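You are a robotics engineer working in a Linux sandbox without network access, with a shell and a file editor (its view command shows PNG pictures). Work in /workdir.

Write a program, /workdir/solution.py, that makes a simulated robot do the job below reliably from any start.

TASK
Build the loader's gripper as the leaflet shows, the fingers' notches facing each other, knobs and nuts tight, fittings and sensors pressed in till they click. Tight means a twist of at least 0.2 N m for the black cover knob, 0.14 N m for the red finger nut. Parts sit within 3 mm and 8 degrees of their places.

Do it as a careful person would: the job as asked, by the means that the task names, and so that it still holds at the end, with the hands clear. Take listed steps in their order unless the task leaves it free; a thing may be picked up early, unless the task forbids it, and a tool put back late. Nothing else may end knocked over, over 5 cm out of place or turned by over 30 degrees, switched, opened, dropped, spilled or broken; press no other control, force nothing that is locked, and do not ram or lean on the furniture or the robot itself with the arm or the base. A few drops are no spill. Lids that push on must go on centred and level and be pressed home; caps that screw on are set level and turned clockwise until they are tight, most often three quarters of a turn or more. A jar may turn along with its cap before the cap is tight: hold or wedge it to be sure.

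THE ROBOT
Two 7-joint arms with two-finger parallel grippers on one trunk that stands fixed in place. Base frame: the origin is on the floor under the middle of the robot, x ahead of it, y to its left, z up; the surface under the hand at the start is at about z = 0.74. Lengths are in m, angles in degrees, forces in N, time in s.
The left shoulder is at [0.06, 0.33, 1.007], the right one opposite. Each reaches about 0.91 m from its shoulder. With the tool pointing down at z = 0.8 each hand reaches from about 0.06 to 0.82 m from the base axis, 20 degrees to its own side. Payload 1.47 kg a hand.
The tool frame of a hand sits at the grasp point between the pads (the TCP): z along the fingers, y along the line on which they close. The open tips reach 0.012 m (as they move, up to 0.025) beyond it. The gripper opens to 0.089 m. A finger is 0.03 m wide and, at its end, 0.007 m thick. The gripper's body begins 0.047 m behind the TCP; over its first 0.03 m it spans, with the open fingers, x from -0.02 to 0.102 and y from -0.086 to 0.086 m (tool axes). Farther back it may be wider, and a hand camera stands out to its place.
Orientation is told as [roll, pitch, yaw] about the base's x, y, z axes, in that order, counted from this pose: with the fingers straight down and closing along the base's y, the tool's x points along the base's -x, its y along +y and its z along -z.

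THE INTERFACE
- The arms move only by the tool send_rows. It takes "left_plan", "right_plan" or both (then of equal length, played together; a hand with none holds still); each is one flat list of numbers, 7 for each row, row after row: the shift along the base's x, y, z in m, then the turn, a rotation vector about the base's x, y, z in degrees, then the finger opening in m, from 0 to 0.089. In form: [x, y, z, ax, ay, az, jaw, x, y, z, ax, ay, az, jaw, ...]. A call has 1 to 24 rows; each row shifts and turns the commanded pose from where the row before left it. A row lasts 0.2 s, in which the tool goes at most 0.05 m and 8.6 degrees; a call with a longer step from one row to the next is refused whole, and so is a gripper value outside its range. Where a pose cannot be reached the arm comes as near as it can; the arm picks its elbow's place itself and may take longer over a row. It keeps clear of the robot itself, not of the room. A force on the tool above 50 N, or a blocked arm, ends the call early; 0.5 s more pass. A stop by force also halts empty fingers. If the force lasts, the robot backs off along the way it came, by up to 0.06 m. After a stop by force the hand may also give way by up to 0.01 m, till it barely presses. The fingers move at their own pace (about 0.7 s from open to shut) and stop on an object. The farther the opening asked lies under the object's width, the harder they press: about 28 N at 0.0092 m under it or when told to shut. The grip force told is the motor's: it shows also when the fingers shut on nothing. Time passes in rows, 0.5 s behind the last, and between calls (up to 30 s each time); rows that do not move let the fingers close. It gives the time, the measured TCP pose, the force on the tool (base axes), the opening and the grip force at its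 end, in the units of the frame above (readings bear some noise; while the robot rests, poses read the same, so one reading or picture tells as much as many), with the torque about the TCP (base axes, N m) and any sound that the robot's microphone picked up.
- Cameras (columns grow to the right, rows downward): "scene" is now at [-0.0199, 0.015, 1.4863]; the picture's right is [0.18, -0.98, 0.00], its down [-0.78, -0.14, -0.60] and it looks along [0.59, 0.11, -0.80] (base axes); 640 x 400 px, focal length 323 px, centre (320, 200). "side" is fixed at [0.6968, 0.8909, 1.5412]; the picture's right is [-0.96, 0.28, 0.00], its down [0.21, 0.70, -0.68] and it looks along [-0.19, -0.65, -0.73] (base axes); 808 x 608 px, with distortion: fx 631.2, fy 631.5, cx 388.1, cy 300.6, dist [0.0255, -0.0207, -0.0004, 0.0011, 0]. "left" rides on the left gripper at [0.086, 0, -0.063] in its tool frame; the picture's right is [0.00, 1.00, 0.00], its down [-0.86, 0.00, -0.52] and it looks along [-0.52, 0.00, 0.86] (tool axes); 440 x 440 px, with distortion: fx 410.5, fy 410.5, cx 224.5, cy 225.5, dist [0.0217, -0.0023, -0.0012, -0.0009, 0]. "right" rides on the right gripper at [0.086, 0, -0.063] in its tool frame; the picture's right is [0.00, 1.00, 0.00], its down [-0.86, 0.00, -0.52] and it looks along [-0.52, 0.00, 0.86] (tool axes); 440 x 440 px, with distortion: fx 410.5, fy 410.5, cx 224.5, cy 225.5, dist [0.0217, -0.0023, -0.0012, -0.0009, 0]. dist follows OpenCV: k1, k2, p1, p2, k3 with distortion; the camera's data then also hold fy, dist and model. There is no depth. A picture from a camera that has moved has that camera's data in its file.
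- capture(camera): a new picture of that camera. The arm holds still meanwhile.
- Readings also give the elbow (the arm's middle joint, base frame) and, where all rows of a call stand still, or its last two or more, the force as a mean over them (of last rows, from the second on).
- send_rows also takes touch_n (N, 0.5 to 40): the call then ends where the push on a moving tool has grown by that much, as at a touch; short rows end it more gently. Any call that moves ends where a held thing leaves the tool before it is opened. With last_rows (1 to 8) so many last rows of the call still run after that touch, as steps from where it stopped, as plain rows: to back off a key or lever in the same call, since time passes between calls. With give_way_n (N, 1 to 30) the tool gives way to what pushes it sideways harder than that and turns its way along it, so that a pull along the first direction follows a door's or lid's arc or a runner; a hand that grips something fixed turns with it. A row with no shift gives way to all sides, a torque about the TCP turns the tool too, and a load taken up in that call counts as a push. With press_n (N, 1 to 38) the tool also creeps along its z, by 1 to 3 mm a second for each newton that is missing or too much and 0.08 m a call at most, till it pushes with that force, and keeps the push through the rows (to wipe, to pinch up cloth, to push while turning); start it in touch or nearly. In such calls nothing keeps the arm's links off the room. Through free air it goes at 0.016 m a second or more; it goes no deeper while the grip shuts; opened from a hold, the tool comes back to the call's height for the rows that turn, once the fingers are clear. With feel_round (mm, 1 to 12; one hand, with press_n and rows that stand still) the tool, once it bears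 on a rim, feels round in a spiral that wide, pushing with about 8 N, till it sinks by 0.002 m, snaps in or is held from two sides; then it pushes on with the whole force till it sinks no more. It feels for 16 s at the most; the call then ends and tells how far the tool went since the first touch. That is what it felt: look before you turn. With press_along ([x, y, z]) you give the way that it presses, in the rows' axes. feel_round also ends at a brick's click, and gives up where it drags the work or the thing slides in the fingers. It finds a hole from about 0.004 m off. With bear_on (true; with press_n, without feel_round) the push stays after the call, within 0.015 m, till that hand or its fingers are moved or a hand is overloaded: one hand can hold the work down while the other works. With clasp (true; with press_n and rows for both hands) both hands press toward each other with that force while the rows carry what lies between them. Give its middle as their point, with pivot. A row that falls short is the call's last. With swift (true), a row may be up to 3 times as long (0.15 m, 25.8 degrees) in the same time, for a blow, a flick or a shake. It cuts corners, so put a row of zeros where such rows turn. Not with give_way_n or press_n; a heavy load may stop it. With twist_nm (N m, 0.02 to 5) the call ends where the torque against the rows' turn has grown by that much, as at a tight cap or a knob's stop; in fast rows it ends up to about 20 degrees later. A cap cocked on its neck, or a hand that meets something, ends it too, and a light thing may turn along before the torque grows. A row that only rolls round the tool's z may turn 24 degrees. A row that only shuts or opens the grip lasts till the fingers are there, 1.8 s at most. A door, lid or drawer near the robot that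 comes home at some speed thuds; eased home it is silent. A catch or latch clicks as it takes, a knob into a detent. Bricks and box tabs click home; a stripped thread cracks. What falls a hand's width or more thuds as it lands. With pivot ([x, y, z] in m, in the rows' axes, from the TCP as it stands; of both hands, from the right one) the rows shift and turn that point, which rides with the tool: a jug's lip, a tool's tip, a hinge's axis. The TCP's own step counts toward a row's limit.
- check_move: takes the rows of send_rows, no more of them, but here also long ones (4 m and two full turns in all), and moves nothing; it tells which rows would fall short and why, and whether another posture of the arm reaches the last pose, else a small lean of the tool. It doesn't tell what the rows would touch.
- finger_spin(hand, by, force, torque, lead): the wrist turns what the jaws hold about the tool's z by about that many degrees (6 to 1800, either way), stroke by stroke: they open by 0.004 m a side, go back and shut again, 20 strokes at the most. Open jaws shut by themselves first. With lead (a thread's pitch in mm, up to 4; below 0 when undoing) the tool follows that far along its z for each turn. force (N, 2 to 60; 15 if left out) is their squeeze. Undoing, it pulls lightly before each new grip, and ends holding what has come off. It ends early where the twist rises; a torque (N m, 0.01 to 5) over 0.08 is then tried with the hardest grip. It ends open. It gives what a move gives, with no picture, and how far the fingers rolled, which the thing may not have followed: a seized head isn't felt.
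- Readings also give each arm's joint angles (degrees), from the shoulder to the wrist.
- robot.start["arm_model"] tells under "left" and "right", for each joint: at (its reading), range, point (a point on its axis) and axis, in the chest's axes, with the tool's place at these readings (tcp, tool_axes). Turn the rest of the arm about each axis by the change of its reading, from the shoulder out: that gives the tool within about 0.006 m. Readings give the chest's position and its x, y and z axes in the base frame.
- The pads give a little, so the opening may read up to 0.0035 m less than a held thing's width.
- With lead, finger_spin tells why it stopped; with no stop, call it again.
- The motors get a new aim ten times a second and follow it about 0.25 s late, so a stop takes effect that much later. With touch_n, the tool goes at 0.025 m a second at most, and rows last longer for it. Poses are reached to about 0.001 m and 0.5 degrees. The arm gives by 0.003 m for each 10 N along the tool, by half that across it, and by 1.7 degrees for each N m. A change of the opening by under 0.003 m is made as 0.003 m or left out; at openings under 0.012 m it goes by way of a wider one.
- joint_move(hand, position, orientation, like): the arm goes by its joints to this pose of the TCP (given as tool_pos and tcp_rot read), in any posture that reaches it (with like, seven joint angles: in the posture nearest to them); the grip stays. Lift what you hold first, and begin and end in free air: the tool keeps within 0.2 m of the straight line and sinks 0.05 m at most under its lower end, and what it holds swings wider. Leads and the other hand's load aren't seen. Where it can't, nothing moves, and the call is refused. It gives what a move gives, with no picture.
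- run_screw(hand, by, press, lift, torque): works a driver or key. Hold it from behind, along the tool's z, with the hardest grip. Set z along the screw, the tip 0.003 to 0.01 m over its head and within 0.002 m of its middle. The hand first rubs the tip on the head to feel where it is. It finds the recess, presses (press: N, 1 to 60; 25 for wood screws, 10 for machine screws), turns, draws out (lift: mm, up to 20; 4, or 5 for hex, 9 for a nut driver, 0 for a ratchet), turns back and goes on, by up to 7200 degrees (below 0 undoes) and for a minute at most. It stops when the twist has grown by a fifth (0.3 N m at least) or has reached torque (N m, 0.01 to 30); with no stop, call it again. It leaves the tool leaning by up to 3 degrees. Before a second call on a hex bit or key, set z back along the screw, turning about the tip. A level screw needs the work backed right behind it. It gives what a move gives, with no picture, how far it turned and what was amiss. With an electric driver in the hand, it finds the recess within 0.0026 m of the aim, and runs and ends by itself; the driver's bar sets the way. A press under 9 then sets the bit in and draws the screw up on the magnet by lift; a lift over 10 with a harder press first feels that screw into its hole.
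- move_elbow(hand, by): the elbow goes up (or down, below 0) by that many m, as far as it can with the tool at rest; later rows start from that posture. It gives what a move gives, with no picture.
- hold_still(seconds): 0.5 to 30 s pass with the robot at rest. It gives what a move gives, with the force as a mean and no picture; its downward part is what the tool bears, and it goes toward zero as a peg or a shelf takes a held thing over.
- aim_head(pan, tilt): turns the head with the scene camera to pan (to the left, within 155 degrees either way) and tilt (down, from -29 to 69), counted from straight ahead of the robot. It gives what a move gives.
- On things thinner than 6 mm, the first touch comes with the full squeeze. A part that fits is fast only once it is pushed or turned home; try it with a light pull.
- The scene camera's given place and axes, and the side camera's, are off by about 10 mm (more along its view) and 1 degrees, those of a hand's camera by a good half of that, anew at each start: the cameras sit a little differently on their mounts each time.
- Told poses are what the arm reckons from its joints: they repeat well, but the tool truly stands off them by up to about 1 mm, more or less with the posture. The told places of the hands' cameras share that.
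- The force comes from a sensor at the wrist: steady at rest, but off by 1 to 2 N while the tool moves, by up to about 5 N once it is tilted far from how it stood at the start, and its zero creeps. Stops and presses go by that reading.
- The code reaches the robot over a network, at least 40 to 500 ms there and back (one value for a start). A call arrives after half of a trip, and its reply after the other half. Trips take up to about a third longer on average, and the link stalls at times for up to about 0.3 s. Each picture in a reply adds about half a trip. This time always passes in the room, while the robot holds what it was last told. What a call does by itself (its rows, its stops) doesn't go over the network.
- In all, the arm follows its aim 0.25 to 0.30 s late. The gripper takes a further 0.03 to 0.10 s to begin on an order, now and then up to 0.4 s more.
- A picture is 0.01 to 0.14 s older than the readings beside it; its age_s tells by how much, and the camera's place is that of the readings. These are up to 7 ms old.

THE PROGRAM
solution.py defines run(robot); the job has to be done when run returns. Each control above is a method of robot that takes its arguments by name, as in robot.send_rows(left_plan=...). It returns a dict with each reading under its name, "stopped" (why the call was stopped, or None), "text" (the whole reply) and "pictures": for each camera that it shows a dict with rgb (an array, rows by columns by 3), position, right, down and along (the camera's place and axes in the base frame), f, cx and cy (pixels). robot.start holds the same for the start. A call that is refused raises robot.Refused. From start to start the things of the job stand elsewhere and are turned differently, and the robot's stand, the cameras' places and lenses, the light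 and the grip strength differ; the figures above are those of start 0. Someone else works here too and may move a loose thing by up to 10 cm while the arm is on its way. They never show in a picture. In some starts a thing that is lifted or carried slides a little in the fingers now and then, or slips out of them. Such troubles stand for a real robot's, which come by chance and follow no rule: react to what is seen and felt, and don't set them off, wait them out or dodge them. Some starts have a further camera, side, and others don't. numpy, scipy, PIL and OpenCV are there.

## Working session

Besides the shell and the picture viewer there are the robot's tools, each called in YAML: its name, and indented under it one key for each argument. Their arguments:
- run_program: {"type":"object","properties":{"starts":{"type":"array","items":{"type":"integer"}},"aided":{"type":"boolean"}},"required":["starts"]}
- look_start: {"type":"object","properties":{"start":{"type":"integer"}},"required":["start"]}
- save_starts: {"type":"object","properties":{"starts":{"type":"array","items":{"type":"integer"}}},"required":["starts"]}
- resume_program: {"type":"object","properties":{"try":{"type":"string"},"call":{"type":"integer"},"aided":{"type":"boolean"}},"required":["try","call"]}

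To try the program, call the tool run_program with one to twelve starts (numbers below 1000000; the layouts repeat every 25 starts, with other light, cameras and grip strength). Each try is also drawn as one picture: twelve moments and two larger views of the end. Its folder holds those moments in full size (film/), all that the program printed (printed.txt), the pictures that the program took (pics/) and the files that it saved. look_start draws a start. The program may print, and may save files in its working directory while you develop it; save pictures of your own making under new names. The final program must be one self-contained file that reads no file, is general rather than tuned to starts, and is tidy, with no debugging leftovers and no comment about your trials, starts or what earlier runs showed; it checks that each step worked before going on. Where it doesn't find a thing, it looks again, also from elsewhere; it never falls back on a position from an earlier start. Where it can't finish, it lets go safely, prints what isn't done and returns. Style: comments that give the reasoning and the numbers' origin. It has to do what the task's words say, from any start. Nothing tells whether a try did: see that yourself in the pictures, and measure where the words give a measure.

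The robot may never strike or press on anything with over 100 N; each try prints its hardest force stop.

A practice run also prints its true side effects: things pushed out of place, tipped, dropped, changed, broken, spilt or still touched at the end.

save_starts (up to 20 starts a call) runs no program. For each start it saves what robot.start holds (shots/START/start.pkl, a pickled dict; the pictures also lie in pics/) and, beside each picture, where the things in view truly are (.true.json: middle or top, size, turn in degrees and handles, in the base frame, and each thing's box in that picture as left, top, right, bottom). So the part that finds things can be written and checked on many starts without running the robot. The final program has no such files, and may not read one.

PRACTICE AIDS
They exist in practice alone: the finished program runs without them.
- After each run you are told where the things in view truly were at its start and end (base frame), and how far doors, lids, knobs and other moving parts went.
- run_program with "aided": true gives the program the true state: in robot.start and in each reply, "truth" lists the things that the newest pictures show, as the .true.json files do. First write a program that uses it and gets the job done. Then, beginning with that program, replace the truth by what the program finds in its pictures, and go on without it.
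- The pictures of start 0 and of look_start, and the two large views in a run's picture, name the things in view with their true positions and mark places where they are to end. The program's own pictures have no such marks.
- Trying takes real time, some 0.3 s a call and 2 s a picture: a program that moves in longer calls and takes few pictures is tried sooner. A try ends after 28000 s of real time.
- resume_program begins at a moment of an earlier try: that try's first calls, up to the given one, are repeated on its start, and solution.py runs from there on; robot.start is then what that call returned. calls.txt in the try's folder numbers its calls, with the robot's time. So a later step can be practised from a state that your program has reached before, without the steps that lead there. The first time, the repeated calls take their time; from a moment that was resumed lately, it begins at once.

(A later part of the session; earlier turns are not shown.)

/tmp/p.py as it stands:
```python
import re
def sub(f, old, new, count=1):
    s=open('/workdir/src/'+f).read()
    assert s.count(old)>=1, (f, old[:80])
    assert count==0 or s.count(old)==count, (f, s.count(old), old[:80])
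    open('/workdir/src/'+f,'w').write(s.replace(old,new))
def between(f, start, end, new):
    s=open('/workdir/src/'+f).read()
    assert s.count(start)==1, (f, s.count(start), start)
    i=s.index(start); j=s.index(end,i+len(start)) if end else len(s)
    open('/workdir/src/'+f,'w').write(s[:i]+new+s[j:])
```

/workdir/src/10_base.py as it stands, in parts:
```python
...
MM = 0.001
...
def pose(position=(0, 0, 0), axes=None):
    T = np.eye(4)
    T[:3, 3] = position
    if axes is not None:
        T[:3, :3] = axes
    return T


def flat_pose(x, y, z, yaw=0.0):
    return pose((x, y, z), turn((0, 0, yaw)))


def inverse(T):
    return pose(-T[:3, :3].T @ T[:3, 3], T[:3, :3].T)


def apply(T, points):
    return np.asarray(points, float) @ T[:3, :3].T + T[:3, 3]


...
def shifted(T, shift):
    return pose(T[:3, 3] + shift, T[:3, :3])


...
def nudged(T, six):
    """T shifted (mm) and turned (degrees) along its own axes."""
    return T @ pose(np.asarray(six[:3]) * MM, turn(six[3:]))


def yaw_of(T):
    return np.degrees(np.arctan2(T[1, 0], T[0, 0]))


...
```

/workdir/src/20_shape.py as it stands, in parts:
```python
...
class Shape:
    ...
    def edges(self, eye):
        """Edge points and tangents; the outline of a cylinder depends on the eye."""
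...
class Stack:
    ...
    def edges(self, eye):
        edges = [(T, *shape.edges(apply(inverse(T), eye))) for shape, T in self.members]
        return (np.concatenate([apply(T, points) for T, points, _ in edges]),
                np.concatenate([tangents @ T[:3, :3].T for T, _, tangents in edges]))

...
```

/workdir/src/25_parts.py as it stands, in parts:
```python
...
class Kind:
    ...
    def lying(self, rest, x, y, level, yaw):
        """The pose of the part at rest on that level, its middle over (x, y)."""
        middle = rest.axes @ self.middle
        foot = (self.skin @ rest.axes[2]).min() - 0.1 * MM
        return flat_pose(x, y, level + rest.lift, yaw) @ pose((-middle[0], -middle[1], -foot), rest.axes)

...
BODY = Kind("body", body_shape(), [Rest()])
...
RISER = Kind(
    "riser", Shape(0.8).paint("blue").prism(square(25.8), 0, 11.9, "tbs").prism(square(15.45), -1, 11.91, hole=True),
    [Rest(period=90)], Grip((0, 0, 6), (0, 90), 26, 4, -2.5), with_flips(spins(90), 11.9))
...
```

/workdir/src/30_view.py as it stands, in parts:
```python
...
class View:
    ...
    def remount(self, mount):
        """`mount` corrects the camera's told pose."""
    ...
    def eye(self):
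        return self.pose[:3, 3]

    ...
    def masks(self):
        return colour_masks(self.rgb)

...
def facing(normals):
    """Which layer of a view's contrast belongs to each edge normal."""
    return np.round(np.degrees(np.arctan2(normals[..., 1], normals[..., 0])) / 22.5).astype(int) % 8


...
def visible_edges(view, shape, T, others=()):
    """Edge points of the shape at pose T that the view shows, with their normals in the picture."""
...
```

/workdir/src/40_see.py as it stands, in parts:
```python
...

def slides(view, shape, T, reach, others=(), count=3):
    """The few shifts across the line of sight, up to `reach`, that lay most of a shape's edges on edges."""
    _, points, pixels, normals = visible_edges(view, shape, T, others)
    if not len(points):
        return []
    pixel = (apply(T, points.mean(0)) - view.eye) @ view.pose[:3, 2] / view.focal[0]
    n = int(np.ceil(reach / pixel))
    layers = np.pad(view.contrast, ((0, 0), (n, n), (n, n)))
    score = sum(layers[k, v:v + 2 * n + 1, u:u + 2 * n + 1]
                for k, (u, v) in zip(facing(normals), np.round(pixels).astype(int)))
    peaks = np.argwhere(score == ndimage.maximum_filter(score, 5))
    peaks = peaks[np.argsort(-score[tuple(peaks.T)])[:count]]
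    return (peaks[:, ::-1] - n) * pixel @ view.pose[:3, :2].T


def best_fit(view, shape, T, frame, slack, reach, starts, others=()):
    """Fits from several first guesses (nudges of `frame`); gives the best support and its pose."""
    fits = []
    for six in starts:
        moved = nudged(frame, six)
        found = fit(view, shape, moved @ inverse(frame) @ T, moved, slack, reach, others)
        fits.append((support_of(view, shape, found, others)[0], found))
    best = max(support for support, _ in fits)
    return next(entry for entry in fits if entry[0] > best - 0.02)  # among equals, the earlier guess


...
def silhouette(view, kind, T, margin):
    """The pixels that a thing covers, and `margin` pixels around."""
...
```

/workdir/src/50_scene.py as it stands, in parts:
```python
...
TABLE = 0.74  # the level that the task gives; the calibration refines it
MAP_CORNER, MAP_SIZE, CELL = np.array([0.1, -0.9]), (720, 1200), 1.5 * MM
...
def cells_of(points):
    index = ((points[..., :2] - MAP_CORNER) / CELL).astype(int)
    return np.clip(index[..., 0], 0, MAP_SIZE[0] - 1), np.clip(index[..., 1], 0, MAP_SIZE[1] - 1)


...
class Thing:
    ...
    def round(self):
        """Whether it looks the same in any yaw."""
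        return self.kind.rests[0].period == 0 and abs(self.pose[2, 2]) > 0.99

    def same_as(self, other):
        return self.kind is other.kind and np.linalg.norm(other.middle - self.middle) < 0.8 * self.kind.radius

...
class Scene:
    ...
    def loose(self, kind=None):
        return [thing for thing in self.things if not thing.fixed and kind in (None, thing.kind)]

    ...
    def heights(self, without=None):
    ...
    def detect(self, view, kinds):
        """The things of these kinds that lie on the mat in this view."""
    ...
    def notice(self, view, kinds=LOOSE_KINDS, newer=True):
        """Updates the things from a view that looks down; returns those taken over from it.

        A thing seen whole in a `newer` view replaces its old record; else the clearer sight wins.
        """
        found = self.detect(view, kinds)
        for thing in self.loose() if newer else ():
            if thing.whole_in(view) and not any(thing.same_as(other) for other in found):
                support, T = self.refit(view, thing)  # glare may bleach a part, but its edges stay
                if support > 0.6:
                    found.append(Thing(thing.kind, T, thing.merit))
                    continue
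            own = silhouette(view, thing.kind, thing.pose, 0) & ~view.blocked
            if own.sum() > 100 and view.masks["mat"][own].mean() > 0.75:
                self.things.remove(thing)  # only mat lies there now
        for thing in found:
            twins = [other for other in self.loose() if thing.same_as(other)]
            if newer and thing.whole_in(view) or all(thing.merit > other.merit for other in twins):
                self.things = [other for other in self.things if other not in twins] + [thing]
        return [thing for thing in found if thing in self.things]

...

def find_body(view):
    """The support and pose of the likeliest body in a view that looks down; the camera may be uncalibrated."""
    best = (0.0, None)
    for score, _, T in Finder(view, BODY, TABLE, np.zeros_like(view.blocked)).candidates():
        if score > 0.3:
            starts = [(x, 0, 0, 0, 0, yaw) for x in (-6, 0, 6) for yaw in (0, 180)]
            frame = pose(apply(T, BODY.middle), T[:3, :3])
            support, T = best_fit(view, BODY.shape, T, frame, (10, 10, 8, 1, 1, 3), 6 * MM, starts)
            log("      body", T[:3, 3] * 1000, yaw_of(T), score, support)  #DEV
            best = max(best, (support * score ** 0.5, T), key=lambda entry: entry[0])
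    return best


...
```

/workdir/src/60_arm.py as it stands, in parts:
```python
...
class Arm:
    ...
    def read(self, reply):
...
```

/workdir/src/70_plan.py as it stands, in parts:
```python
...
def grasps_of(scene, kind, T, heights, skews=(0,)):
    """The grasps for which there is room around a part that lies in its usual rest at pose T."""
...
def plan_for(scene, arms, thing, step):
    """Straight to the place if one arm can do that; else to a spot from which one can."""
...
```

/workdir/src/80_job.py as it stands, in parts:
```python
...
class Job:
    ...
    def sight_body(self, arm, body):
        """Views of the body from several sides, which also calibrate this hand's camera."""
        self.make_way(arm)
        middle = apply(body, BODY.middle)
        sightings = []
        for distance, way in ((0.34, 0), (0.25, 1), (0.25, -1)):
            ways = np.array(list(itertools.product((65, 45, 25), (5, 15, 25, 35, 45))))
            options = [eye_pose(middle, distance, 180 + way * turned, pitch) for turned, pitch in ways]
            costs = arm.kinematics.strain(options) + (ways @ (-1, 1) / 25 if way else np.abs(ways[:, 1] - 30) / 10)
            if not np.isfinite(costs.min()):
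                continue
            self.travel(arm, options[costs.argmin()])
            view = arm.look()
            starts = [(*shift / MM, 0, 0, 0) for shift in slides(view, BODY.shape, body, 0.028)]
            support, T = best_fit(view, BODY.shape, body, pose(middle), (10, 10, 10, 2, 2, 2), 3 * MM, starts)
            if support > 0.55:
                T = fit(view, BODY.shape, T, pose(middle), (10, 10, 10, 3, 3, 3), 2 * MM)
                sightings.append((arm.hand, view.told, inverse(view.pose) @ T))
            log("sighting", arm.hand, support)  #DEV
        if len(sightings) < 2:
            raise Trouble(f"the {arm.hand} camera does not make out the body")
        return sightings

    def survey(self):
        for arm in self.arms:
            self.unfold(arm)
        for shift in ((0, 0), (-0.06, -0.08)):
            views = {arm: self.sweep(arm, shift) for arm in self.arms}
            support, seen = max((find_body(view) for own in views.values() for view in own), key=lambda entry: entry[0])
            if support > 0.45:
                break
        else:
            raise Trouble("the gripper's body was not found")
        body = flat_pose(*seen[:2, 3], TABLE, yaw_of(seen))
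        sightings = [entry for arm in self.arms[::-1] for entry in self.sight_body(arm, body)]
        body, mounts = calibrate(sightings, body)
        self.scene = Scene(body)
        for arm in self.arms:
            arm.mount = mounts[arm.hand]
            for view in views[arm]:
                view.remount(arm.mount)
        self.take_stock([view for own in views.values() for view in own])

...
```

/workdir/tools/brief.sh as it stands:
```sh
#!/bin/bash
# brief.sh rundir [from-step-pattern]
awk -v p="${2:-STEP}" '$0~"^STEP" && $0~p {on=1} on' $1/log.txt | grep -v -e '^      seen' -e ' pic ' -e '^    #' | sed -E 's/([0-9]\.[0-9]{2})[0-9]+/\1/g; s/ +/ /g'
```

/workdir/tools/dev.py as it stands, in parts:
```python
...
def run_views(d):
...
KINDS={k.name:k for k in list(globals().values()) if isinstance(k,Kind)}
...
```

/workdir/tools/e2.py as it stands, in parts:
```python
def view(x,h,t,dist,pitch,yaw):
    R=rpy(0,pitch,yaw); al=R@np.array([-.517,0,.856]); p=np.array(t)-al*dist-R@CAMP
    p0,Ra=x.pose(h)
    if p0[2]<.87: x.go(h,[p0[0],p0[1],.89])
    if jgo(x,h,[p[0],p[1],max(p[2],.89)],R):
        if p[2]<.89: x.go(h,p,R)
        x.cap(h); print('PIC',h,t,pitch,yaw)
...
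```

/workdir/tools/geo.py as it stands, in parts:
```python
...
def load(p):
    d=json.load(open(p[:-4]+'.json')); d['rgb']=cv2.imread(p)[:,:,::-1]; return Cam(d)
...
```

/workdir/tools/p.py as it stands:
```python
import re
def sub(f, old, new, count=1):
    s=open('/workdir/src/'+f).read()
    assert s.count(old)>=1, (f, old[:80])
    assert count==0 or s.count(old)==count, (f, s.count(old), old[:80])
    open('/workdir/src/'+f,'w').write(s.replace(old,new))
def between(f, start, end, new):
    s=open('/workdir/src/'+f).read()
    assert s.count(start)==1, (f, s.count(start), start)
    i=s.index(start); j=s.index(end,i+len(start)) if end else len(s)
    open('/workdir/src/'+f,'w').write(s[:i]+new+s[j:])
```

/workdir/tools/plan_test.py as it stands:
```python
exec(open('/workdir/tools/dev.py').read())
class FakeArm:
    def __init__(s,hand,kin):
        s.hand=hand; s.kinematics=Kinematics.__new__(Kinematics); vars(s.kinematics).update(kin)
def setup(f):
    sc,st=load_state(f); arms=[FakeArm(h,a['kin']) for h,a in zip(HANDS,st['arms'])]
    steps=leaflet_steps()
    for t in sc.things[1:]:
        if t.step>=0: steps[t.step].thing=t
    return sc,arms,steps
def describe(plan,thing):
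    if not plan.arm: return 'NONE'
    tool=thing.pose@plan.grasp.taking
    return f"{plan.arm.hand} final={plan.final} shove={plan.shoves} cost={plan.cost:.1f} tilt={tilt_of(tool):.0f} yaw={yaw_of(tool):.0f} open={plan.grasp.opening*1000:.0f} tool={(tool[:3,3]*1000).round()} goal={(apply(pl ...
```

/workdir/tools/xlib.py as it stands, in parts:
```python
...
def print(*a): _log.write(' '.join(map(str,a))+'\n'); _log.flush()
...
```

View /workdir/v/a.png

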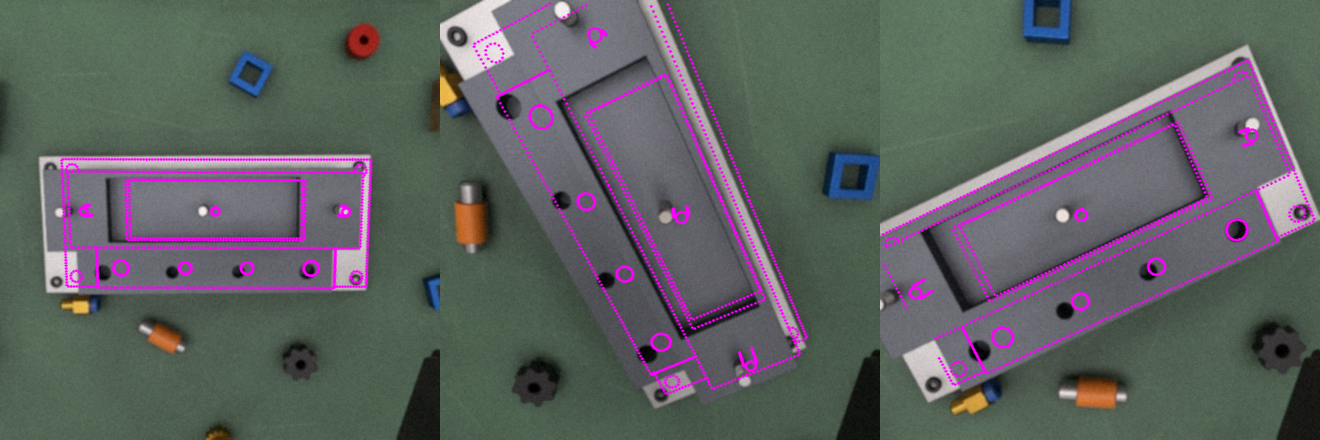

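```bash
cd /workdir && grep -n "slides(" src/*.py && cat > /tmp/e.py <<'EOF'
exec(open('/workdir/tools/p.py').read())
between('30_view.py','def slides(','def best_fit','''def slides(view, shape, T, reach, depths=(0,)):
    """The few shifts, up to `reach` across the line of sight and by one of the `depths`
    along it, that lay most of a shape's edges on edges."""
    found = []
    for depth in depths:
        moved = shifted(T, depth * view.pose[:3, 2])
        _, points, pixels, normals = visible_edges(view, shape, moved)
        if len(points):
            pixel = (apply(moved, points.mean(0)) - view.eye) @ view.pose[:3, 2] / view.focal[0]
            n = int(np.ceil(reach / pixel))
            layers = np.pad(view.contrast, ((0, 0), (n, n), (n, n)))
            score = sum(layers[k, v:v + 2 * n + 1, u:u + 2 * n + 1]
                        for k, (u, v) in zip(facing(normals), np.round(pixels).astype(int))) / len(points)
            found += [(score[v, u], view.pose[:3, :3] @ ((u - n) * pixel, (v - n) * pixel, depth))
                      for v, u in np.argwhere(score == ndimage.maximum_filter(score, 5))]
    return [shift for _, shift in sorted(found, key=lambda entry: -entry[0])[:3]]


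def body_sighting(view, T):
    """The support and pose of the body near T, in a view whose camera may be 30 mm off in any direction."""
    middle = pose(apply(T, BODY.middle))
    starts = [(*shift / MM, 0, 0, 0) for shift in slides(view, BODY.shape, T, 0.035, np.arange(-30, 31, 5) * MM)]
    return best_fit(view, BODY.shape, T, middle, (10, 10, 10, 2, 2, 2), 4 * MM, starts)


''')
sub('80_job.py','''            starts = [(*shift / MM, 0, 0, 0) for shift in slides(view, BODY.shape, body, 0.028)]
            support, T = best_fit(view, BODY.shape, body, pose(middle), (10, 10, 10, 2, 2, 2), 3 * MM, starts)
''','''            support, T = body_sighting(view, body)
''')
sub('50_scene.py','''            starts = [(x, 0, 0, 0, 0, yaw) for x in (-6, 0, 6) for yaw in (0, 180)]
            frame = pose(apply(T, BODY.middle), T[:3, :3])
            support, T = best_fit(view, BODY.shape, T, frame, (10, 10, 8, 1, 1, 3), 6 * MM, starts)
''','''            # Its outline is the same either way round, and the drawings were tried in steps of 2 degrees.
            frame = pose(apply(T, BODY.middle))
            support, T = max((body_sighting(view, nudged(frame, (0, 0, 0, 0, 0, yaw)) @ inverse(frame) @ T)
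                              for yaw in (0, 180)), key=lambda entry: entry[0])
''')
s=open('/workdir/src/30_view.py').read()
i=s.index('def body_sighting'); j=s.index('def best_fit')
f=s[i:j]; open('/workdir/src/30_view.py','w').write(s[:i]+s[j:])
sub('50_scene.py','def find_body(view):',f+'def find_body(view):')
EOF
python3 /tmp/e.py; cat > /tmp/t.py <<'EOF'
exec(open('/workdir/tools/dev.py').read())
def log(*a): pass
import sys
from truth import truth
for d in sys.argv[1:]:
    vs=run_views(d)[:18]
    for v in vs: v.remount(np.eye(4))
    for extra in (0,-0.02,0.02):
        t0=time.time()
        for v in vs: v.remount(pose((0,0,extra)))
        r=[find_body(v) for v in vs[:12]]
        s,seen=max(r,key=lambda e:e[0]); body=flat_pose(*seen[:2,3],TABLE,yaw_of(seen))
        print(d,extra,np.array([x[0] for x in r]).round(2),seen[:3,3]*1000,round(yaw_of(seen),1),np.array([body_sighting(v,body)[0] for v in vs[12:15]]),round(time.time()-t0),flush=True)
EOF
export OMP_NUM_THREADS=1 OPENBLAS_NUM_THREADS=1; (python3 /tmp/t.py runs/020_start70 runs/020_start50 > /tmp/o0 2>&1 & python3 /tmp/t.py runs/020_start54 runs/020_start51 > /tmp/o1 2>&1; wait); cat /tmp/o0 /tmp/o1
```

```text
src/40_see.py:47:def slides(view, shape, T, reach, others=(), count=3):
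src/80_job.py:140:            starts = [(*shift / MM, 0, 0, 0) for shift in slides(view, BODY.shape, body, 0.028)]
src/80_job.py:297:            starts += [(*(shift @ pads[:3, :3] / MM * (1, 0, 1)), 0, 0, 0) for shift in slides(view, shape, known, 0.01)]
Traceback (most recent call last):
  File "/tmp/t.py", line 13, in <module>
    print(d,extra,np.array([x[0] for x in r]).round(2),seen[:3,3]*1000,round(yaw_of(seen),1),np.array([body_sighting(v,body)[0] for v in vs[12:15]]),round(time.time()-t0),flush=True)
                                                                                                       ^^^^^^^^^^^^^
NameError: name 'body_sighting' is not defined
Traceback (most recent call last):
  File "/tmp/t.py", line 13, in <module>
    print(d,extra,np.array([x[0] for x in r]).round(2),seen[:3,3]*1000,round(yaw_of(seen),1),np.array([body_sighting(v,body)[0] for v in vs[12:15]]),round(time.time()-t0),flush=True)
                                                                                                       ^^^^^^^^^^^^^
NameError: name 'body_sighting' is not definedTraceback (most recent call last):
  File "/tmp/e.py", line 2, in <module>
    between('30_view.py','def slides(','def best_fit','''def slides(view, shape, T, reach, depths=(0,)):
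    ~~~~~~~^^^^^^^^^^^^^^^^^^^^^^^^^^^^^^^^^^^^^^^^^^^^^^^^^^^^^^^^^^^^^^^^^^^^^^^^^^^^^^^^^^^^^^^^^^^^^
        """The few shifts, up to `reach` across the line of sight and by one of the `depths`
        ^^^^^^^^^^^^^^^^^^^^^^^^^^^^^^^^^^^^^^^^^^^^^^^^^^^^^^^^^^^^^^^^^^^^^^^^^^^^^^^^^^^^
    ...<22 lines>...
    
    
    ''')
    ^^^^
  File "<string>", line 9, in between
AssertionError: ('30_view.py', 0, 'def slides(')
```

```bash
cd /workdir && sed -i 's/30_view.py/40_see.py/g' /tmp/e.py && python3 /tmp/e.py && export OMP_NUM_THREADS=1 OPENBLAS_NUM_THREADS=1 && (python3 /tmp/t.py runs/020_start70 runs/020_start50 > /tmp/o0 2>&1 & python3 /tmp/t.py runs/020_start54 runs/020_start51 > /tmp/o1 2>&1; wait); cat /tmp/o0 /tmp/o1
```

```text
runs/020_start70 0 [0.   0.   0.49 0.65 0.62 0.   0.09 0.09 0.   0.   0.   0.  ] [621.567 142.773 748.276] 0.0 [0.781 0.729 0.821] 18
runs/020_start70 -0.02 [0.   0.   0.47 0.6  0.58 0.53 0.   0.   0.   0.   0.   0.  ] [621.512 142.745 768.135] 0.0 [0.781 0.41  0.551] 17
runs/020_start70 0.02 [0.   0.   0.52 0.59 0.58 0.   0.09 0.   0.   0.   0.   0.  ] [621.506 142.737 727.985] 0.0 [0.781 0.729 0.825] 16
runs/020_start50 0 [0.   0.   0.48 0.63 0.6  0.51 0.09 0.08 0.   0.   0.   0.  ] [623.929 151.194 736.568] 0.0 [0.793 0.766 0.814] 17
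runs/020_start50 -0.02 [0.   0.   0.51 0.59 0.65 0.55 0.09 0.08 0.   0.   0.   0.  ] [623.425 151.78  756.272] 0.1 [0.793 0.766 0.817] 18
runs/020_start50 0.02 [0.   0.   0.43 0.59 0.55 0.   0.   0.   0.   0.   0.   0.  ] [623.928 151.144 716.698] 0.0 [0.793 0.766 0.814] 17
runs/020_start54 0 [0.   0.   0.   0.75 0.   0.   0.   0.   0.   0.64 0.   0.  ] [672.618   6.594 750.069] -0.2 [0.785 0.704 0.7  ] 23
runs/020_start54 -0.02 [0.   0.   0.   0.62 0.   0.   0.   0.   0.   0.54 0.   0.  ] [672.677   6.623 770.193] -0.2 [0.785 0.701 0.701] 22
runs/020_start54 0.02 [0.   0.   0.   0.69 0.   0.   0.   0.   0.   0.57 0.   0.  ] [672.588   6.535 730.09 ] -0.2 [0.785 0.703 0.701] 23
runs/020_start51 0 [0.   0.   0.   0.61 0.61 0.   0.   0.   0.   0.71 0.61 0.  ] [618.123 -54.511 747.433] -0.1 [0.77  0.702 0.701] 20
runs/020_start51 -0.02 [0.   0.   0.   0.63 0.66 0.   0.   0.   0.24 0.61 0.56 0.  ] [617.061 -42.858 757.871] -0.7 [0.77  0.704 0.701] 20
runs/020_start51 0.02 [0.   0.   0.   0.53 0.56 0.   0.   0.   0.   0.65 0.58 0.  ] [618.038 -54.567 727.44 ] -0.1 [0.769 0.703 0.701] 18
```

```bash
cd /workdir && sed -i 's/if support > 0.45:\n                break/X/' src/80_job.py && python3 - <<'EOF'
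exec(open('/workdir/tools/p.py').read())
sub('80_job.py','''            if support > 0.45:
                break''','''            if support > 0.35:
                break''')
EOF
tools/brief.sh runs/020_start65 'right knob' | awk '/^STEP 6/{exit} {print}' | cut -c1-170
```

```text
STEP 5 right knob at #345 call 344 real 602
 plan left 0.03 0 [ 0.61 -0.04 0.79 ] 0.04
 pregrasp knob 0.85 [-0.48 -0.14 0. ] -2.17
 load knob 0.80 [-0.17 0.18 -0.04] [-0.00 -0.03 0.06 ]
 free knob 0.22 0.71 [ 2.43 -0.09 0.55] [-0.01 1.64 0.01] SLID
 load knob 0.71 [ 2.43 -0.09 0.55] [-0.01 1.64 0.01]
 error [-0.57 0.53 0.05 ] [-0.02 -0.04 -0.00] (np.float64(0.84), 366)
 free knob 0.72 0.72 [ 0.28 -0.01 -0.25] [-0.01 0.26 0.02] 
 load knob 0.72 [-0.00 -0.00 0.00] [-0.00 -0.00 0.01]
 left 4 [ 0.11 -0.20 -0. ] 10.5 [ 0.3 -0.8 0.3]
 left 10 [ 0.77 -0.21 -0. ] 9.6 [-0.5 0. 0.4]
 left 12 [ 0.91 -0.23 -0. ] 9.6 [-0.2 -0.8 0.4]
 free knob 0.42 0.71 [ 1.40 -0.00 0.49] [-0.01 2.13 0.01] SLID
 load knob 0.71 [ 1.40 -0.00 0.49] [-0.01 2.13 0.01]
 error [-0.30 0.44 0.17] [-0.03 -0.04 -0.03] (np.float64(0.81), 373)
 free knob 0.70 0.70 [ 0.23 0.03 -0.24 ] [-0.01 0.05 0.00] 
 load knob 0.70 [0.01 0.04 0.01] [-0.00 -0.00 0.00]
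 left 4 [ 0.71 0.21 -0. ] 9.08 [-0.4 -0.5 -0.2]
 left 10 [ 0.55 0.09 -0. ] 9.08 [-0.1 -0.3 0.4]
 left 12 [ 0.55 0.09 -0. ] 9.08 [-0.1 -0.3 0.1]
 free knob 0.33 0.72 [ 1.29 -0.02 1.06] [-0.01 1.93 0.01 ] SLID
 load knob 0.72 [ 1.29 -0.02 1.06] [-0.01 1.93 0.01 ]
 error [-0.60 0.52 -0.47 ] [-0.01 -0.04 -0.00] (np.float64(0.78), 378)
 free knob 0.69 0.70 [ 0.28 -0.01 -0.28 ] [-0.01 0.21 0.01] 
 load knob 0.69 [0.03 0.00 0.03] [-0.00 -0.00 0.00]
 left 4 [-1.13 0.46 -0. ] 10.46 [-0.4 -0.3 0.1]
 left 10 [-0.23 0.27 -0. ] 10.36 [-0.3 -0.3 0.1]
 left 12 [-0.49 -0.04 -0. ] 10.46 [-0.5 0.1 0.3]
 free knob 0.69 0.70 [ 0.51 -0.03 -0.53] [-0.01 0.43 0.01] 
 load knob 0.69 [ 0.00 -0.01 0.00] [-0.00 -0.00 0.00 ]
 error [-0.57 0.49 0.09] [-0.01 -0.03 -0.00] (np.float64(0.76), 400)
 free knob 0.70 0.71 [ 0.14 -0.00 -0.24] [-0.01 0.12 0.01] 
 load knob 0.70 [-0.00 0.00 -0.00 ] [-0.00 -0.00 0.00]
 left 4 [-1.12 -0.29 -0. ] 8.72 [-0.2 -0.1 -0.3]
 left 10 [-1.30 -0.05 -0. ] 8.72 [-0.2 0.2 0.3]
 left 12 [-1.01 -0.09 -0. ] 8.62 [ 0.1 -0.1 0.3]
 free knob 0.49 0.72 [ 0.40 -0.02 0.80] [-0.01 2.23 0.01] SLID
 load knob 0.72 [ 0.40 -0.02 0.80] [-0.01 2.23 0.01]
 error [-0.31 0.27 0.15] [-0.02 -0.03 -0.01] (np.float64(0.77), 381)
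 free knob 0.71 0.72 [ 0.08 0.01 -0.11 ] [-0.01 0.13 0.00] 
 load knob 0.71 [0.05 0.02 0.05] [-0.00 -0.00 0.00]
 left 4 [-1.62 0.19 -0. ] 9.17 [-0.3 -0.1 0. ]
 left 10 [-1.01 1.76 -0. ] 8.77 [-2.4 -1.8 0.7]
 left 12 [-1.00 1.76 -0. ] 8.67 [-2.6 -1.8 0.9]
 free knob 0.26 0.68 [1.10 0.03 1.35] [-0.01 2.50 0.02] SLID
 load knob 0.68 [1.10 0.03 1.35] [-0.01 2.50 0.02]
 error [-0.46 0.34 0.06 ] [-0.01 -0.03 -0.02] (np.float64(0.76), 414)
 free knob 0.67 0.67 [ 0.09 0.00 -0.08] [-0.01 0.05 0.02] 
 load knob 0.67 [ 0.08 -0.00 0.08] [-0.00 -0.00 0.01 ]
 left 4 [-2.03 -0.11 -0. ] 9.8 [-0.3 -0.1 0.2]
 left 10 [-0.78 -1.90 -0. ] 9 [ 3.1 -1.2 -0.6]
 left 12 [-0.54 -2.08 -0. ] 9.1 [ 1.4 0. -0.2]
TROUBLE the right knob does not go in 
 error [ 0. -0. 0.] [0. 0. 0.] (np.float64(0.0), 0)
 error [ 0. -0. 0.] [0. 0. 0.] (np.float64(0.0), 0)
 error [ 0. -0. 0.] [0. 0. 0.] (np.float64(0.0), 0)
 HUNT knob 0.02 merit 1.22 [424.54 160.32 747.66] from [424.37 161.43 749.86] tipped 3.19 [437, 440, 442] [0.71 0.70 0.58]
 plan left 0.04 0 [ 0.61 -0.04 0.79 ] 0.04
 pregrasp knob 0.83 [-0.78 -0.09 0. ] -0.63
 load knob 0.76 [0.37 0.24 0.13] [-0.00 0.04 0.01]
 free knob 0.77 0.79 [-0.16 -0.00 0.15 ] [-0.00 -0.03 -0.01] 
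 load knob 0.77 [-0.01 0.04 0.02] [-0.00 0.00 0.00]
 error [-0.58 0.42 0.11] [-0.02 -0.03 -0.00] (np.float64(0.79), 379)
 free knob 0.79 0.81 [ 0.14 -0.05 -0.12 ] [-0.00 0.21 -0.01] 
 load knob 0.79 [-0.01 -0.00 0.04] [-0.00 0.01 0.00 ]
 left 4 [ 0.15 -0.35 -0. ] 7.86 [ 0.6 -0.5 0.2]
 twists [0.13 0.19 0.22 0.32] 0.01 height 0.90 8
 error [-0.64 0.10 0.09] [-0.01 -0.04 -0.00 ] (np.float64(0.86), 342)
 sits right knob 0.75 [ 0.09 -0.18 -0.19] [ -1.55 -1.36 -11.90 ]
```

```bash
cd /workdir && tools/brief.sh runs/020_start54 'right riser' | head -20 | cut -c1-190; awk '/^STEP 7/{on=1} on' runs/020_start54/log.txt | grep -e seen -e ' pic' | head -24
```

```text
STEP 7 right riser at #725 call 724 real 1151
 plan right 0.67 1.47e-06 [ 0.67 -0.05 0.79] 0.03
 pregrasp riser 0.76 [ 0.61 -0.51 0. ] -0.15
 load riser 0.61 [-0.43 0.02 0.03] [ 0.01 -0.03 0.01 ]
INJECT riser 21 31 [ 697.62 -143.82 821.38]
TROUBLE the riser slipped out of the fingers 
SLIP riser [ 0.69 -0.14 0.84] [ 0.69 -0.37 0.74 ]
 error [-0.98 -0.34 0.25] [ 0.01 -0.02 0.06] (np.float64(0.81), 401)
 error [-0.94 -0.06 0.02] [-0.00 0.05 -0.02] (np.float64(0.82), 351)
 error [-0.29 -0.71 -0.09] [-0.00 -0.02 0.01] (np.float64(0.67), 558)
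 HUNT riser 0.14 merit 1.63 [ 695.76 -161.44 747.92] from [ 697.12 -142.86 821.08] tipped 2.22 [758, 761, 763] [0.89 0.60 0.75]
 error [-1.44 0.26 -0.07] [-0.03 0.00 0.06] (np.float64(0.88), 152)
 error [-0.71 -0.03 0.36 ] [ 0.02 -0.02 0.00] (np.float64(0.82), 153)
 error [-0.82 -0.60 -0.08] [-0.01 0.01 0.02] (np.float64(0.87), 106)
 HUNT riser 0.02 merit 1.64 [ 695.71 -161.58 747.03] from [ 695.76 -161.44 747.92] tipped 4.28 [766, 769, 771] [0.83 0.59 0.60]
TROUBLE no way was found to take the riser 
 error [-1.23 -0.24 -0.15] [-0.02 -0.01 0.05 ] (np.float64(0.89), 152)
 error [-0.70 -0.07 0.41] [ 0.02 -0.01 0.00] (np.float64(0.82), 151)
 error [-0.91 -0.25 0.09] [-0.01 0.01 0.02] (np.float64(0.89), 106)
 HUNT riser 0.02 merit 1.62 [ 695.85 -161.39 747.31 ] from [ 694.22 -161.50 745.98] tipped 1.73 [779, 782, 784] [0.79 0.67 0.52]
    #737 pic right
      seen riser [ 693.6213 -373.015   745.9836] 36.89 0.7897 0.7018
    #741 pic right
    #745 pic right
    #758 pic right
    #761 pic right
    #763 pic right
    #766 pic right
    #769 pic right
    #771 pic right
    #774 pic right
      seen riser [ 694.2257 -161.5085  745.9836] 82.29 0.7448 0.6663
      seen sensor [ 707.5981 -208.9317  748.5236] 29.73 0.676 0.4249
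      seen fitting [ 607.6247 -191.4785  748.1742] 27.49 0.791 0.5386
    #779 pic right
    #782 pic right
    #784 pic right
    #788 pic right
      seen riser [ 694.2221 -161.4833  745.9836] -7.585 0.7444 0.6719
      seen nut [ 626.7539 -256.6353  747.9336] 0 0.7588 0.6071
      seen sensor [ 707.5928 -208.9389  748.5236] 30.26 0.685 0.4196
      seen fitting [ 607.5138 -191.4416  748.1742] 27.91 0.7329 0.507
    #794 pic right
    #797 pic right
```

```bash
cd /workdir && cat >> tools/plan_test.py <<'EOF'
def hunts(d):
    out=[]; f=open(d+'/hunts.pkl','rb')
    while True:
        try: out.append(pickle.load(f))
        except EOFError: return out
def hmap(h,c,r=0.15,k=2,level=0.74):
    i,j=cells_of(np.array(c)); n=int(r/CELL)
    im=np.clip((h[max(i-n,0):i+n,max(j-n,0):j+n]-level)*2500,0,255).astype(np.uint8)[::-1,::-1]
    return cv2.resize(cv2.applyColorMap(im,cv2.COLORMAP_JET),None,fx=k,fy=k,interpolation=cv2.INTER_NEAREST)
EOF
cat > /tmp/t.py <<'EOF'
exec(open('/workdir/tools/plan_test.py').read())
d='runs/020_start54'
sc,arms,steps=setup(d+'/state7.z')
H=hunts(d)[-1]
sc.things=[sc.body]+[Thing(KINDS[k],T,fixed=f) for k,T,f in H['things'][1:]]
t=Thing(RISER,RISER.lying(RISER.rests[0],0.6942,-0.1615,sc.level,-7.6)); sc.things.append(t)
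h=sc.heights(without=t)
print(len(grasps_of(sc,RISER,t.pose,h)),describe(plan_for(sc,arms,t,steps[7]),t))
cv2.imwrite('v/a.png',hmap(h.exact,t.middle))
EOF
python3 /tmp/t.py
```

```text
0 NONE
```

View /workdir/v/a.png

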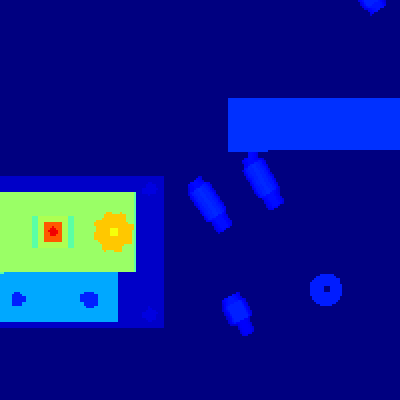

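```bash
cd /workdir && python3 - <<'EOF'
exec(open('/workdir/tools/p.py').read())
sub('50_scene.py','''        found = self.detect(view, kinds)
        for thing in self.loose() if newer else ():
''','''        found = self.detect(view, kinds)
        outlines = [(thing, silhouette(view, thing.kind, thing.pose, 2)) for thing in found]
        for thing in self.loose() if newer else ():
''')
sub('50_scene.py','''            if own.sum() > 100 and view.masks["mat"][own].mean() > 0.75:
                self.things.remove(thing)  # only mat lies there now
''','''            taken = np.any([view.masks["mat"]] + [mask for other, mask in outlines if not thing.same_as(other)], 0)
            if own.sum() > 100 and taken[own].mean() > 0.75:
                self.things.remove(thing)  # the mat or something else shows there now
''')
EOF
tools/brief.sh runs/020_start65 'right fitting' | grep -v '^ error' | grep -v '^  *[a-z ]* 0\.[0-9]* \[' | head -50 | cut -c1-190
```

```text
STEP 13 right fitting at #1337 call 1336 real 2112
stock 
 body 1.00 [604. 50. 772.] 0 
 cover 1.00 [619. 50. 791.] 90 
 fitting 1.00 [569. 76. 773.] 0 
 knob 1.00 [619. 148. 802.] -30 
 knob 1.00 [619. -48. 802.] 15 
 notched finger 1.00 [620. 89. 815.] 90 
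 notched finger 1.00 [620. 10. 815.] -89 
 nut 1.00 [620. 101. 830.] 15 
 nut 1.00 [620. -3. 830.] 31 
 pinion 1.00 [619. 50. 790.] 15 
 rack 1.00 [620. 65. 804.] 90 
 rack 1.00 [619. 34. 804.] -89 
 riser 1.00 [619. 102. 802.] -0 
 riser 1.00 [620. -2. 802.] -179 
strays []
TROUBLE no fitting is to be seen lying on the mat 
stock 
 body 1.00 [604. 50. 772.] 0 
 cover 1.00 [619. 50. 791.] 90 
 fitting 1.00 [569. 76. 773.] 0 
 knob 1.00 [619. 148. 802.] -30 
 knob 1.00 [619. -48. 802.] 15 
 notched finger 1.00 [620. 89. 815.] 90 
 notched finger 1.00 [620. 10. 815.] -89 
 nut 1.00 [620. 101. 830.] 15 
 nut 1.00 [620. -3. 830.] 31 
 pinion 1.00 [619. 50. 790.] 15 
 rack 1.00 [620. 65. 804.] 90 
 rack 1.00 [619. 34. 804.] -89 
 riser 1.00 [619. 102. 802.] -0 
 riser 1.00 [620. -2. 802.] -179 
strays []
TROUBLE no fitting is to be seen lying on the mat 
stock 
 body 1.00 [604. 50. 772.] 0 
 cover 1.00 [619. 50. 791.] 90 
 fitting 1.00 [569. 76. 773.] 0 
 knob 1.00 [619. 148. 802.] -30 
 knob 1.00 [619. -48. 802.] 15 
 notched finger 1.00 [620. 89. 815.] 90 
 notched finger 1.00 [620. 10. 815.] -89 
 nut 1.00 [620. 101. 830.] 15 
 nut 1.00 [620. -3. 830.] 31 
 pinion 1.00 [619. 50. 790.] 15 
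 rack 1.00 [620. 65. 804.] 90 
 rack 1.00 [619. 34. 804.] -89 
 riser 1.00 [619. 102. 802.] -0 
 riser 1.00 [620. -2. 802.] -179 
```

```bash
cd /workdir && cat > tools/resc.sh <<'EOF'
#!/bin/bash
# resc.sh rundir from-step to-step: the lines about rescues
awk -v a=$2 -v b=$3 '/^STEP/{on=($2>=a&&$2<=b)} on' $1/log.txt | grep -E '^(STEP|INJECT|TROUBLE|  HUNT|  relocate|  plan|    pregrasp|strays|Traceback|joint_move)' | sed -E 's/([0-9]\.[0-9]{2})[0-9]+/\1/g; s/ +/ /g; s/\[ /[/g; s/ \]/]/g; s/[0-9.]+e-0[0-9]/0/g' | cut -c1-${4:-170}
EOF
chmod +x tools/resc.sh; tools/resc.sh runs/020_start65 12 13 | head -30;  awk '/^STEP 12/{on=1} /^STEP 13/{on=0} on' runs/020_start65/log.txt | grep -e seen -e ' pic' | head -40 | sed -E 's/([0-9]\.[0-9]{2})[0-9]+/\1/g; s/ +/ /g'
```

```text
STEP 12 left fitting at #1138 call 1137 real 1830
 relocate left 10.73 10 10 [0.75 0.13 0.74] [0.45 0. 0.74] 0
 pregrasp fitting 0.75 [1.38 0.58 0.] 0.12
INJECT fitting 21 31 [555.47 23.56 817.93]
TROUBLE the fitting slipped out of the fingers 
 HUNT fitting 0.14 merit 1.13 [573.98 21.61 778.65] from [554.77 23.16 817.63] tipped 1.36 [1177, 1181, 1184] [0.88 0.84 0.84]
 HUNT fitting 0.02 merit 1.24 [573.82 21.30 777.87] from [573.98 21.61 778.65] tipped 3.55 [1188, 1190, 1192] [0.85 0.77 0.69]
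 relocate right shove 3.94 20 20 [0.57 0.02 0.77] [0.47 -0.14 0.77] 3.55
 HUNT fitting 0.02 merit -0.77 [488.08 -141.80 736.04] from [480.44 -141.30 777.87] tipped 84.33 [1223, 1225, 1227] [0.04 0.04 0.04]
 HUNT fitting 0.14 merit 0.12 [570.19 9.51 785.07] from [480.44 -141.30 777.87] tipped 75.46 [1231, 1234, 1236] [0. 0.63 0.24]
 relocate left shove 2.63 0 0 [0.69 -0.00 0.74] [0.71 0.02 0.74] 0
 relocate right 10.91 10 10 [0.71 0.02 0.74] [0.45 0. 0.74] 0
 pregrasp fitting 0.80 [-0.43 -0.17 0.] 0.17
 plan right 7.68 60 [0.56 0.07 0.75] 0.03
 pregrasp fitting 0.78 [-1.14 -1.70 0.] 0.06
STEP 13 right fitting at #1337 call 1336 real 2112
strays []
TROUBLE no fitting is to be seen lying on the mat 
strays []
TROUBLE no fitting is to be seen lying on the mat 
strays []
TROUBLE no fitting is to be seen lying on the mat 
strays []
TROUBLE no fitting is to be seen lying on the mat 
strays []
TROUBLE no fitting is to be seen lying on the mat 
strays []
TROUBLE no fitting is to be seen lying on the mat 
strays []
TROUBLE no fitting is to be seen lying on the mat 
 #1150 pic left
 seen fitting [756.59 135.16 748.14] -18.97 0.82 0.73
 #1157 pic left
 #1177 pic left
 #1181 pic left
 #1184 pic left
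 #1188 pic left
 #1190 pic left
 #1192 pic left
 #1223 pic left
 #1225 pic left
 #1227 pic left
 #1231 pic left
 #1234 pic left
 #1236 pic left
 #1246 pic right
 seen fitting [695.14 -5.10 748.14] -108 0.81 0.72
 #1268 pic left
 seen fitting [714.33 23.89 748.14] -120.1 0.83 0.72
 #1282 pic right
 #1299 pic right
 seen fitting [450.94 -0.20 748.14] -147.9 0.85 0.75
 #1303 pic right
 #1307 pic right
 #1315 pic right
 #1318 pic right
 #1323 pic right
 #1337 pic right
```

```bash
cd /workdir && tools/resc.sh runs/020_start71 3 3 | head -42; echo; tools/resc.sh runs/020_start73 8 12 | head -60
```

```text
STEP 3 cover at #154 call 153 real 323
 plan left 0.25 0 [0.61 0.10 0.78] 0.07
 pregrasp cover 0.82 [-0.09 -0.07 0.] 0.07
INJECT cover 12 27 [685.88 237.19 803.10]
TROUBLE the cover slipped out of the fingers 
 HUNT cover 0.14 merit 2.49 [689.18 237.15 756.09] from [685.98 237.06 802.50] tipped 9.65 [191, 194, 200] [0.90 0.84 0.82]
 HUNT cover 0.02 merit 2.42 [689.10 236.82 755.67] from [689.18 237.15 756.09] tipped 10.4 [204, 207, 212] [0.81 0.81 0.87]
 relocate left shove 0.04 0 0 [0.68 0.23 0.75] [0.69 0.19 0.75] 10.4
 HUNT cover 0.02 merit 2.36 [685.53 224.83 755.81] from [700.39 196.87 755.67] tipped 7.32 [232, 234, 236] [0.82 0.84 0.79]
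 relocate left shove 0.05 0 0 [0.68 0.22 0.75] [0.69 0.18 0.75] 7.32
 HUNT cover 0.02 merit 2.27 [685.21 224.99 755.85] from [695.10 185.68 755.81] tipped 8.33 [249, 251, 253] [0.73 0.76 0.83]
 relocate left shove 0.05 0 0 [0.68 0.22 0.75] [0.69 0.18 0.75] 8.33
 HUNT cover 0.02 merit 2.28 [685.34 224.85 755.27] from [694.95 185.87 755.85] tipped 7.79 [267, 269, 271] [0.81 0.83 0.82]
 relocate left shove 0.05 0 0 [0.68 0.22 0.75] [0.69 0.18 0.75] 7.79
 HUNT cover 0.02 merit 2.30 [684.93 224.32 754.86] from [694.99 186.09 755.27] tipped 7.97 [286, 288, 290] [0.78 0.82 0.78]
 relocate left shove 0.01 0 0 [0.68 0.22 0.75] [0.68 0.09 0.75] 7.97
 HUNT cover 0.02 merit 1.98 [681.39 97.76 755.48] from [685.48 94.02 754.86] tipped 8.25 [313, 317, 324] [0.84 0.75 0.80]
 relocate left shove 1.09 0 0 [0.68 0.09 0.75] [0.69 0.03 0.75] 8.25
 HUNT cover 0.02 merit 2.29 [685.67 46.83 754.39] from [699.40 30.83 755.48] tipped 3.93 [352, 354, 356] [0.81 0.86 0.83]
 relocate right shove 0.23 0 0 [0.68 0.04 0.75] [0.69 0.08 0.75] 3.93
TROUBLE the cover could not be laid the right way up 
 HUNT cover 0.02 merit 2.02 [685.87 46.73 754.71] from [695.76 85.57 754.39] tipped 5.67 [376, 379, 385] [0.88 0.69 0.81]
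 relocate left shove 1.12 0 0 [0.68 0.04 0.75] [0.70 0.08 0.75] 5.67
 HUNT cover 0.02 merit 2.14 [685.83 46.72 754.57] from [706.11 81.33 754.71] tipped 3.57 [413, 417, 424] [0.84 0.82 0.82]
 relocate right shove 0.23 0 0 [0.68 0.04 0.75] [0.69 0.08 0.75] 3.57
 HUNT cover 0.02 merit 2.05 [685.89 46.93 754.89] from [696.07 84.97 754.57] tipped 1.66 [439, 443, 450] [0.92 0.81 0.82]
TROUBLE no way was found to free the cover 
 HUNT cover 0.02 merit 2.12 [685.86 46.74 754.40] from [685.89 46.93 754.89] tipped 2.17 [458, 460, 462] [0.89 0.91 0.89]
TROUBLE no way was found to free the cover 
 HUNT cover 0.02 merit 2.12 [685.90 46.73 754.39] from [685.86 46.74 754.40] tipped 2.16 [466, 468, 470] [0.88 0.90 0.89]
TROUBLE no way was found to free the cover 
 HUNT cover 0.02 merit 2.21 [685.88 46.76 754.43] from [685.90 46.73 754.39] tipped 2.17 [474, 476, 478] [0.89 0.90 0.88]
TROUBLE no way was found to free the cover 
 HUNT cover 0.02 merit 2.22 [685.87 46.66 754.87] from [685.88 46.76 754.43] tipped 2.74 [482, 484, 486] [0.87 0.84 0.74]
TROUBLE no way was found to free the cover 
 HUNT cover 0.02 merit 2.25 [685.75 46.44 754.96] from [685.87 46.66 754.87] tipped 2.47 [490, 492, 494] [0.87 0.84 0.78]
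TROUBLE no way was found to free the cover 

STEP 8 left notched finger at #491 call 490 real 758
 plan left 0.20 0 [0.62 0.20 0.80] 0.05
 pregrasp notched finger 0.90 [0.16 -0.08 0.] -0.01
INJECT notched finger 29 33 [610.43 180.61 849.67]
TROUBLE the notched finger slipped out of the fingers 
 HUNT notched finger 0.14 merit 0.62 [632.44 181.85 814.81] from [610.43 180.55 849.85] tipped 58.11 [528, 532, 535] [0.84 0.78 0.73]
 HUNT notched finger 0.02 merit 0.64 [632.48 181.67 814.80] from [632.44 181.85 814.81] tipped 56.56 [539, 541, 543] [0.78 0.74 0.55]
 relocate left shove 1.25 0 0 [0.63 0.18 0.81] [0.71 0.13 0.81] 56.56
 HUNT notched finger 0.02 merit 0.88 [786.81 97.78 783.86] from [718.23 131.54 814.80] tipped 4.35 [554, 556, 558] [0.35 0.39 0.41]
TROUBLE no way was found to free the notched finger 
 HUNT notched finger 0.02 merit 0.98 [797.24 100.55 824.88] from [786.81 97.78 783.86] tipped 44.42 [574, 577, 582] [0.27 0.51 0.40]
TROUBLE no way was found to free the notched finger 
 HUNT notched finger 0.02 merit 0.95 [817.78 53.24 834.11] from [797.24 100.55 824.88] tipped 59.89 [589, 592, 597] [0.37 0.38 0.38]
TROUBLE no way was found to free the notched finger 
 HUNT notched finger 0.02 merit 0.96 [815.53 66.76 916.93] from [817.78 53.24 834.11] tipped 54.43 [603, 607, 612] [0.40 0.33 0.45]
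 relocate left shove 3.63 40 40 [0.81 0.06 0.91] [0.71 0.06 0.91] 54.43
 HUNT notched finger 0.02 merit 2.02 [734.88 64.23 747.87] from [714.00 67.58 916.93] tipped 12.72 [641, 644, 649] [0.83 0.83 0.78]
 relocate left 3.68 30.82 20 [0.73 0.06 0.74] [0.45 -0.07 0.74] 0.36
 pregrasp notched finger 0.57 [0.70 0.37 0.] 1.61
 HUNT notched finger 0.02 merit 1.62 [451.90 -68.09 746.91] from [450.41 -69.55 754.10] tipped 2.17 [677, 680, 682] [0.79 0.76 0.77]
 plan left 0.17 0 [0.62 0.20 0.80] 0.05
 pregrasp notched finger 0.91 [0.06 0.06 0.] -0.07
STEP 9 right notched finger at #711 call 710 real 1101
 plan left 0.26 0 [0.61 0.09 0.80] 0.05
 pregrasp notched finger 0.92 [0.09 0.08 0.] 0.02
STEP 10 left nut at #738 call 737 real 1138
 plan left 0.10 0 [0.62 0.20 0.82] 0.03
 pregrasp nut 0.69 [0.29 0.02 0.] 0
INJECT nut 17 25 [584.65 144.69 842.00]
TROUBLE the nut slipped out of the fingers 
 HUNT nut 0.14 merit 2.05 [459.42 240.89 747.93] from [584.55 144.79 841.90] tipped 177.7 [772, 775, 777] [0.85 0.77 0.87]
 HUNT nut 0.02 merit 1.82 [459.43 240.96 748.02] from [459.42 240.89 747.93] tipped 177.2 [781, 785, 787] [0.78 0.70 0.63]
 relocate left 18.46 20.02 60 [0.45 0.24 0.74] [0.45 0. 0.75] 97.38
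 pregrasp nut 0.68 [-0.51 -1.34 0.] 0
 HUNT nut 0.02 merit 1.38 [432.94 15.05 749.68] from [450.17 -0.52 753.78] tipped 2.36 [816, 819, 821] [0.77 0.71 0.63]
 plan left 0.10 0 [0.62 0.20 0.82] 0.03
 pregrasp nut 0.66 [0.22 0.02 0.] 0
STEP 11 right nut at #892 call 891 real 1432
 plan left 0.51 0 [0.61 0.09 0.82] 0.03
 pregrasp nut 0.67 [0.14 0.23 0.] 0
STEP 12 left fitting at #965 call 964 real 1573
 relocate left 8.00 0 0 [0.50 0.12 0.74] [0.45 0. 0.74] 0
 pregrasp fitting 0.75 [0.25 0.40 0.] -0.55
INJECT fitting 49 50 [450.19 0.49 777.33]
TROUBLE the fitting slipped out of the fingers 
 HUNT fitting 0.14 merit 1.27 [474.72 -41.38 748.38] from [450.19 0.49 777.43] tipped 0.24 [997, 1001, 1004] [0.83 0.76 0.78]
 HUNT fitting 0.02 merit 1.18 [474.34 -41.67 748.79] from [474.72 -41.38 748.38] tipped 3.34 [1015, 1018, 1020] [0.79 0.81 0.30]
 plan right 7.68 60 [0.57 0.17 0.75] 0.03
TROUBLE there is no clear way 
 plan right 7.68 60 [0.57 0.17 0.75] 0.03
TROUBLE there is no clear way 
 plan right 7.68 60 [0.57 0.17 0.75] 0.03
TROUBLE there is no clear way 
 plan right 7.68 60 [0.57 0.17 0.75] 0.03
TROUBLE there is no clear way 
 plan right 7.68 60 [0.57 0.17 0.75] 0.03
TROUBLE there is no clear way 
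 plan right 7.68 60 [0.57 0.17 0.75] 0.03
TROUBLE there is no clear way 
 plan right 7.68 60 [0.57 0.17 0.75] 0.03
```

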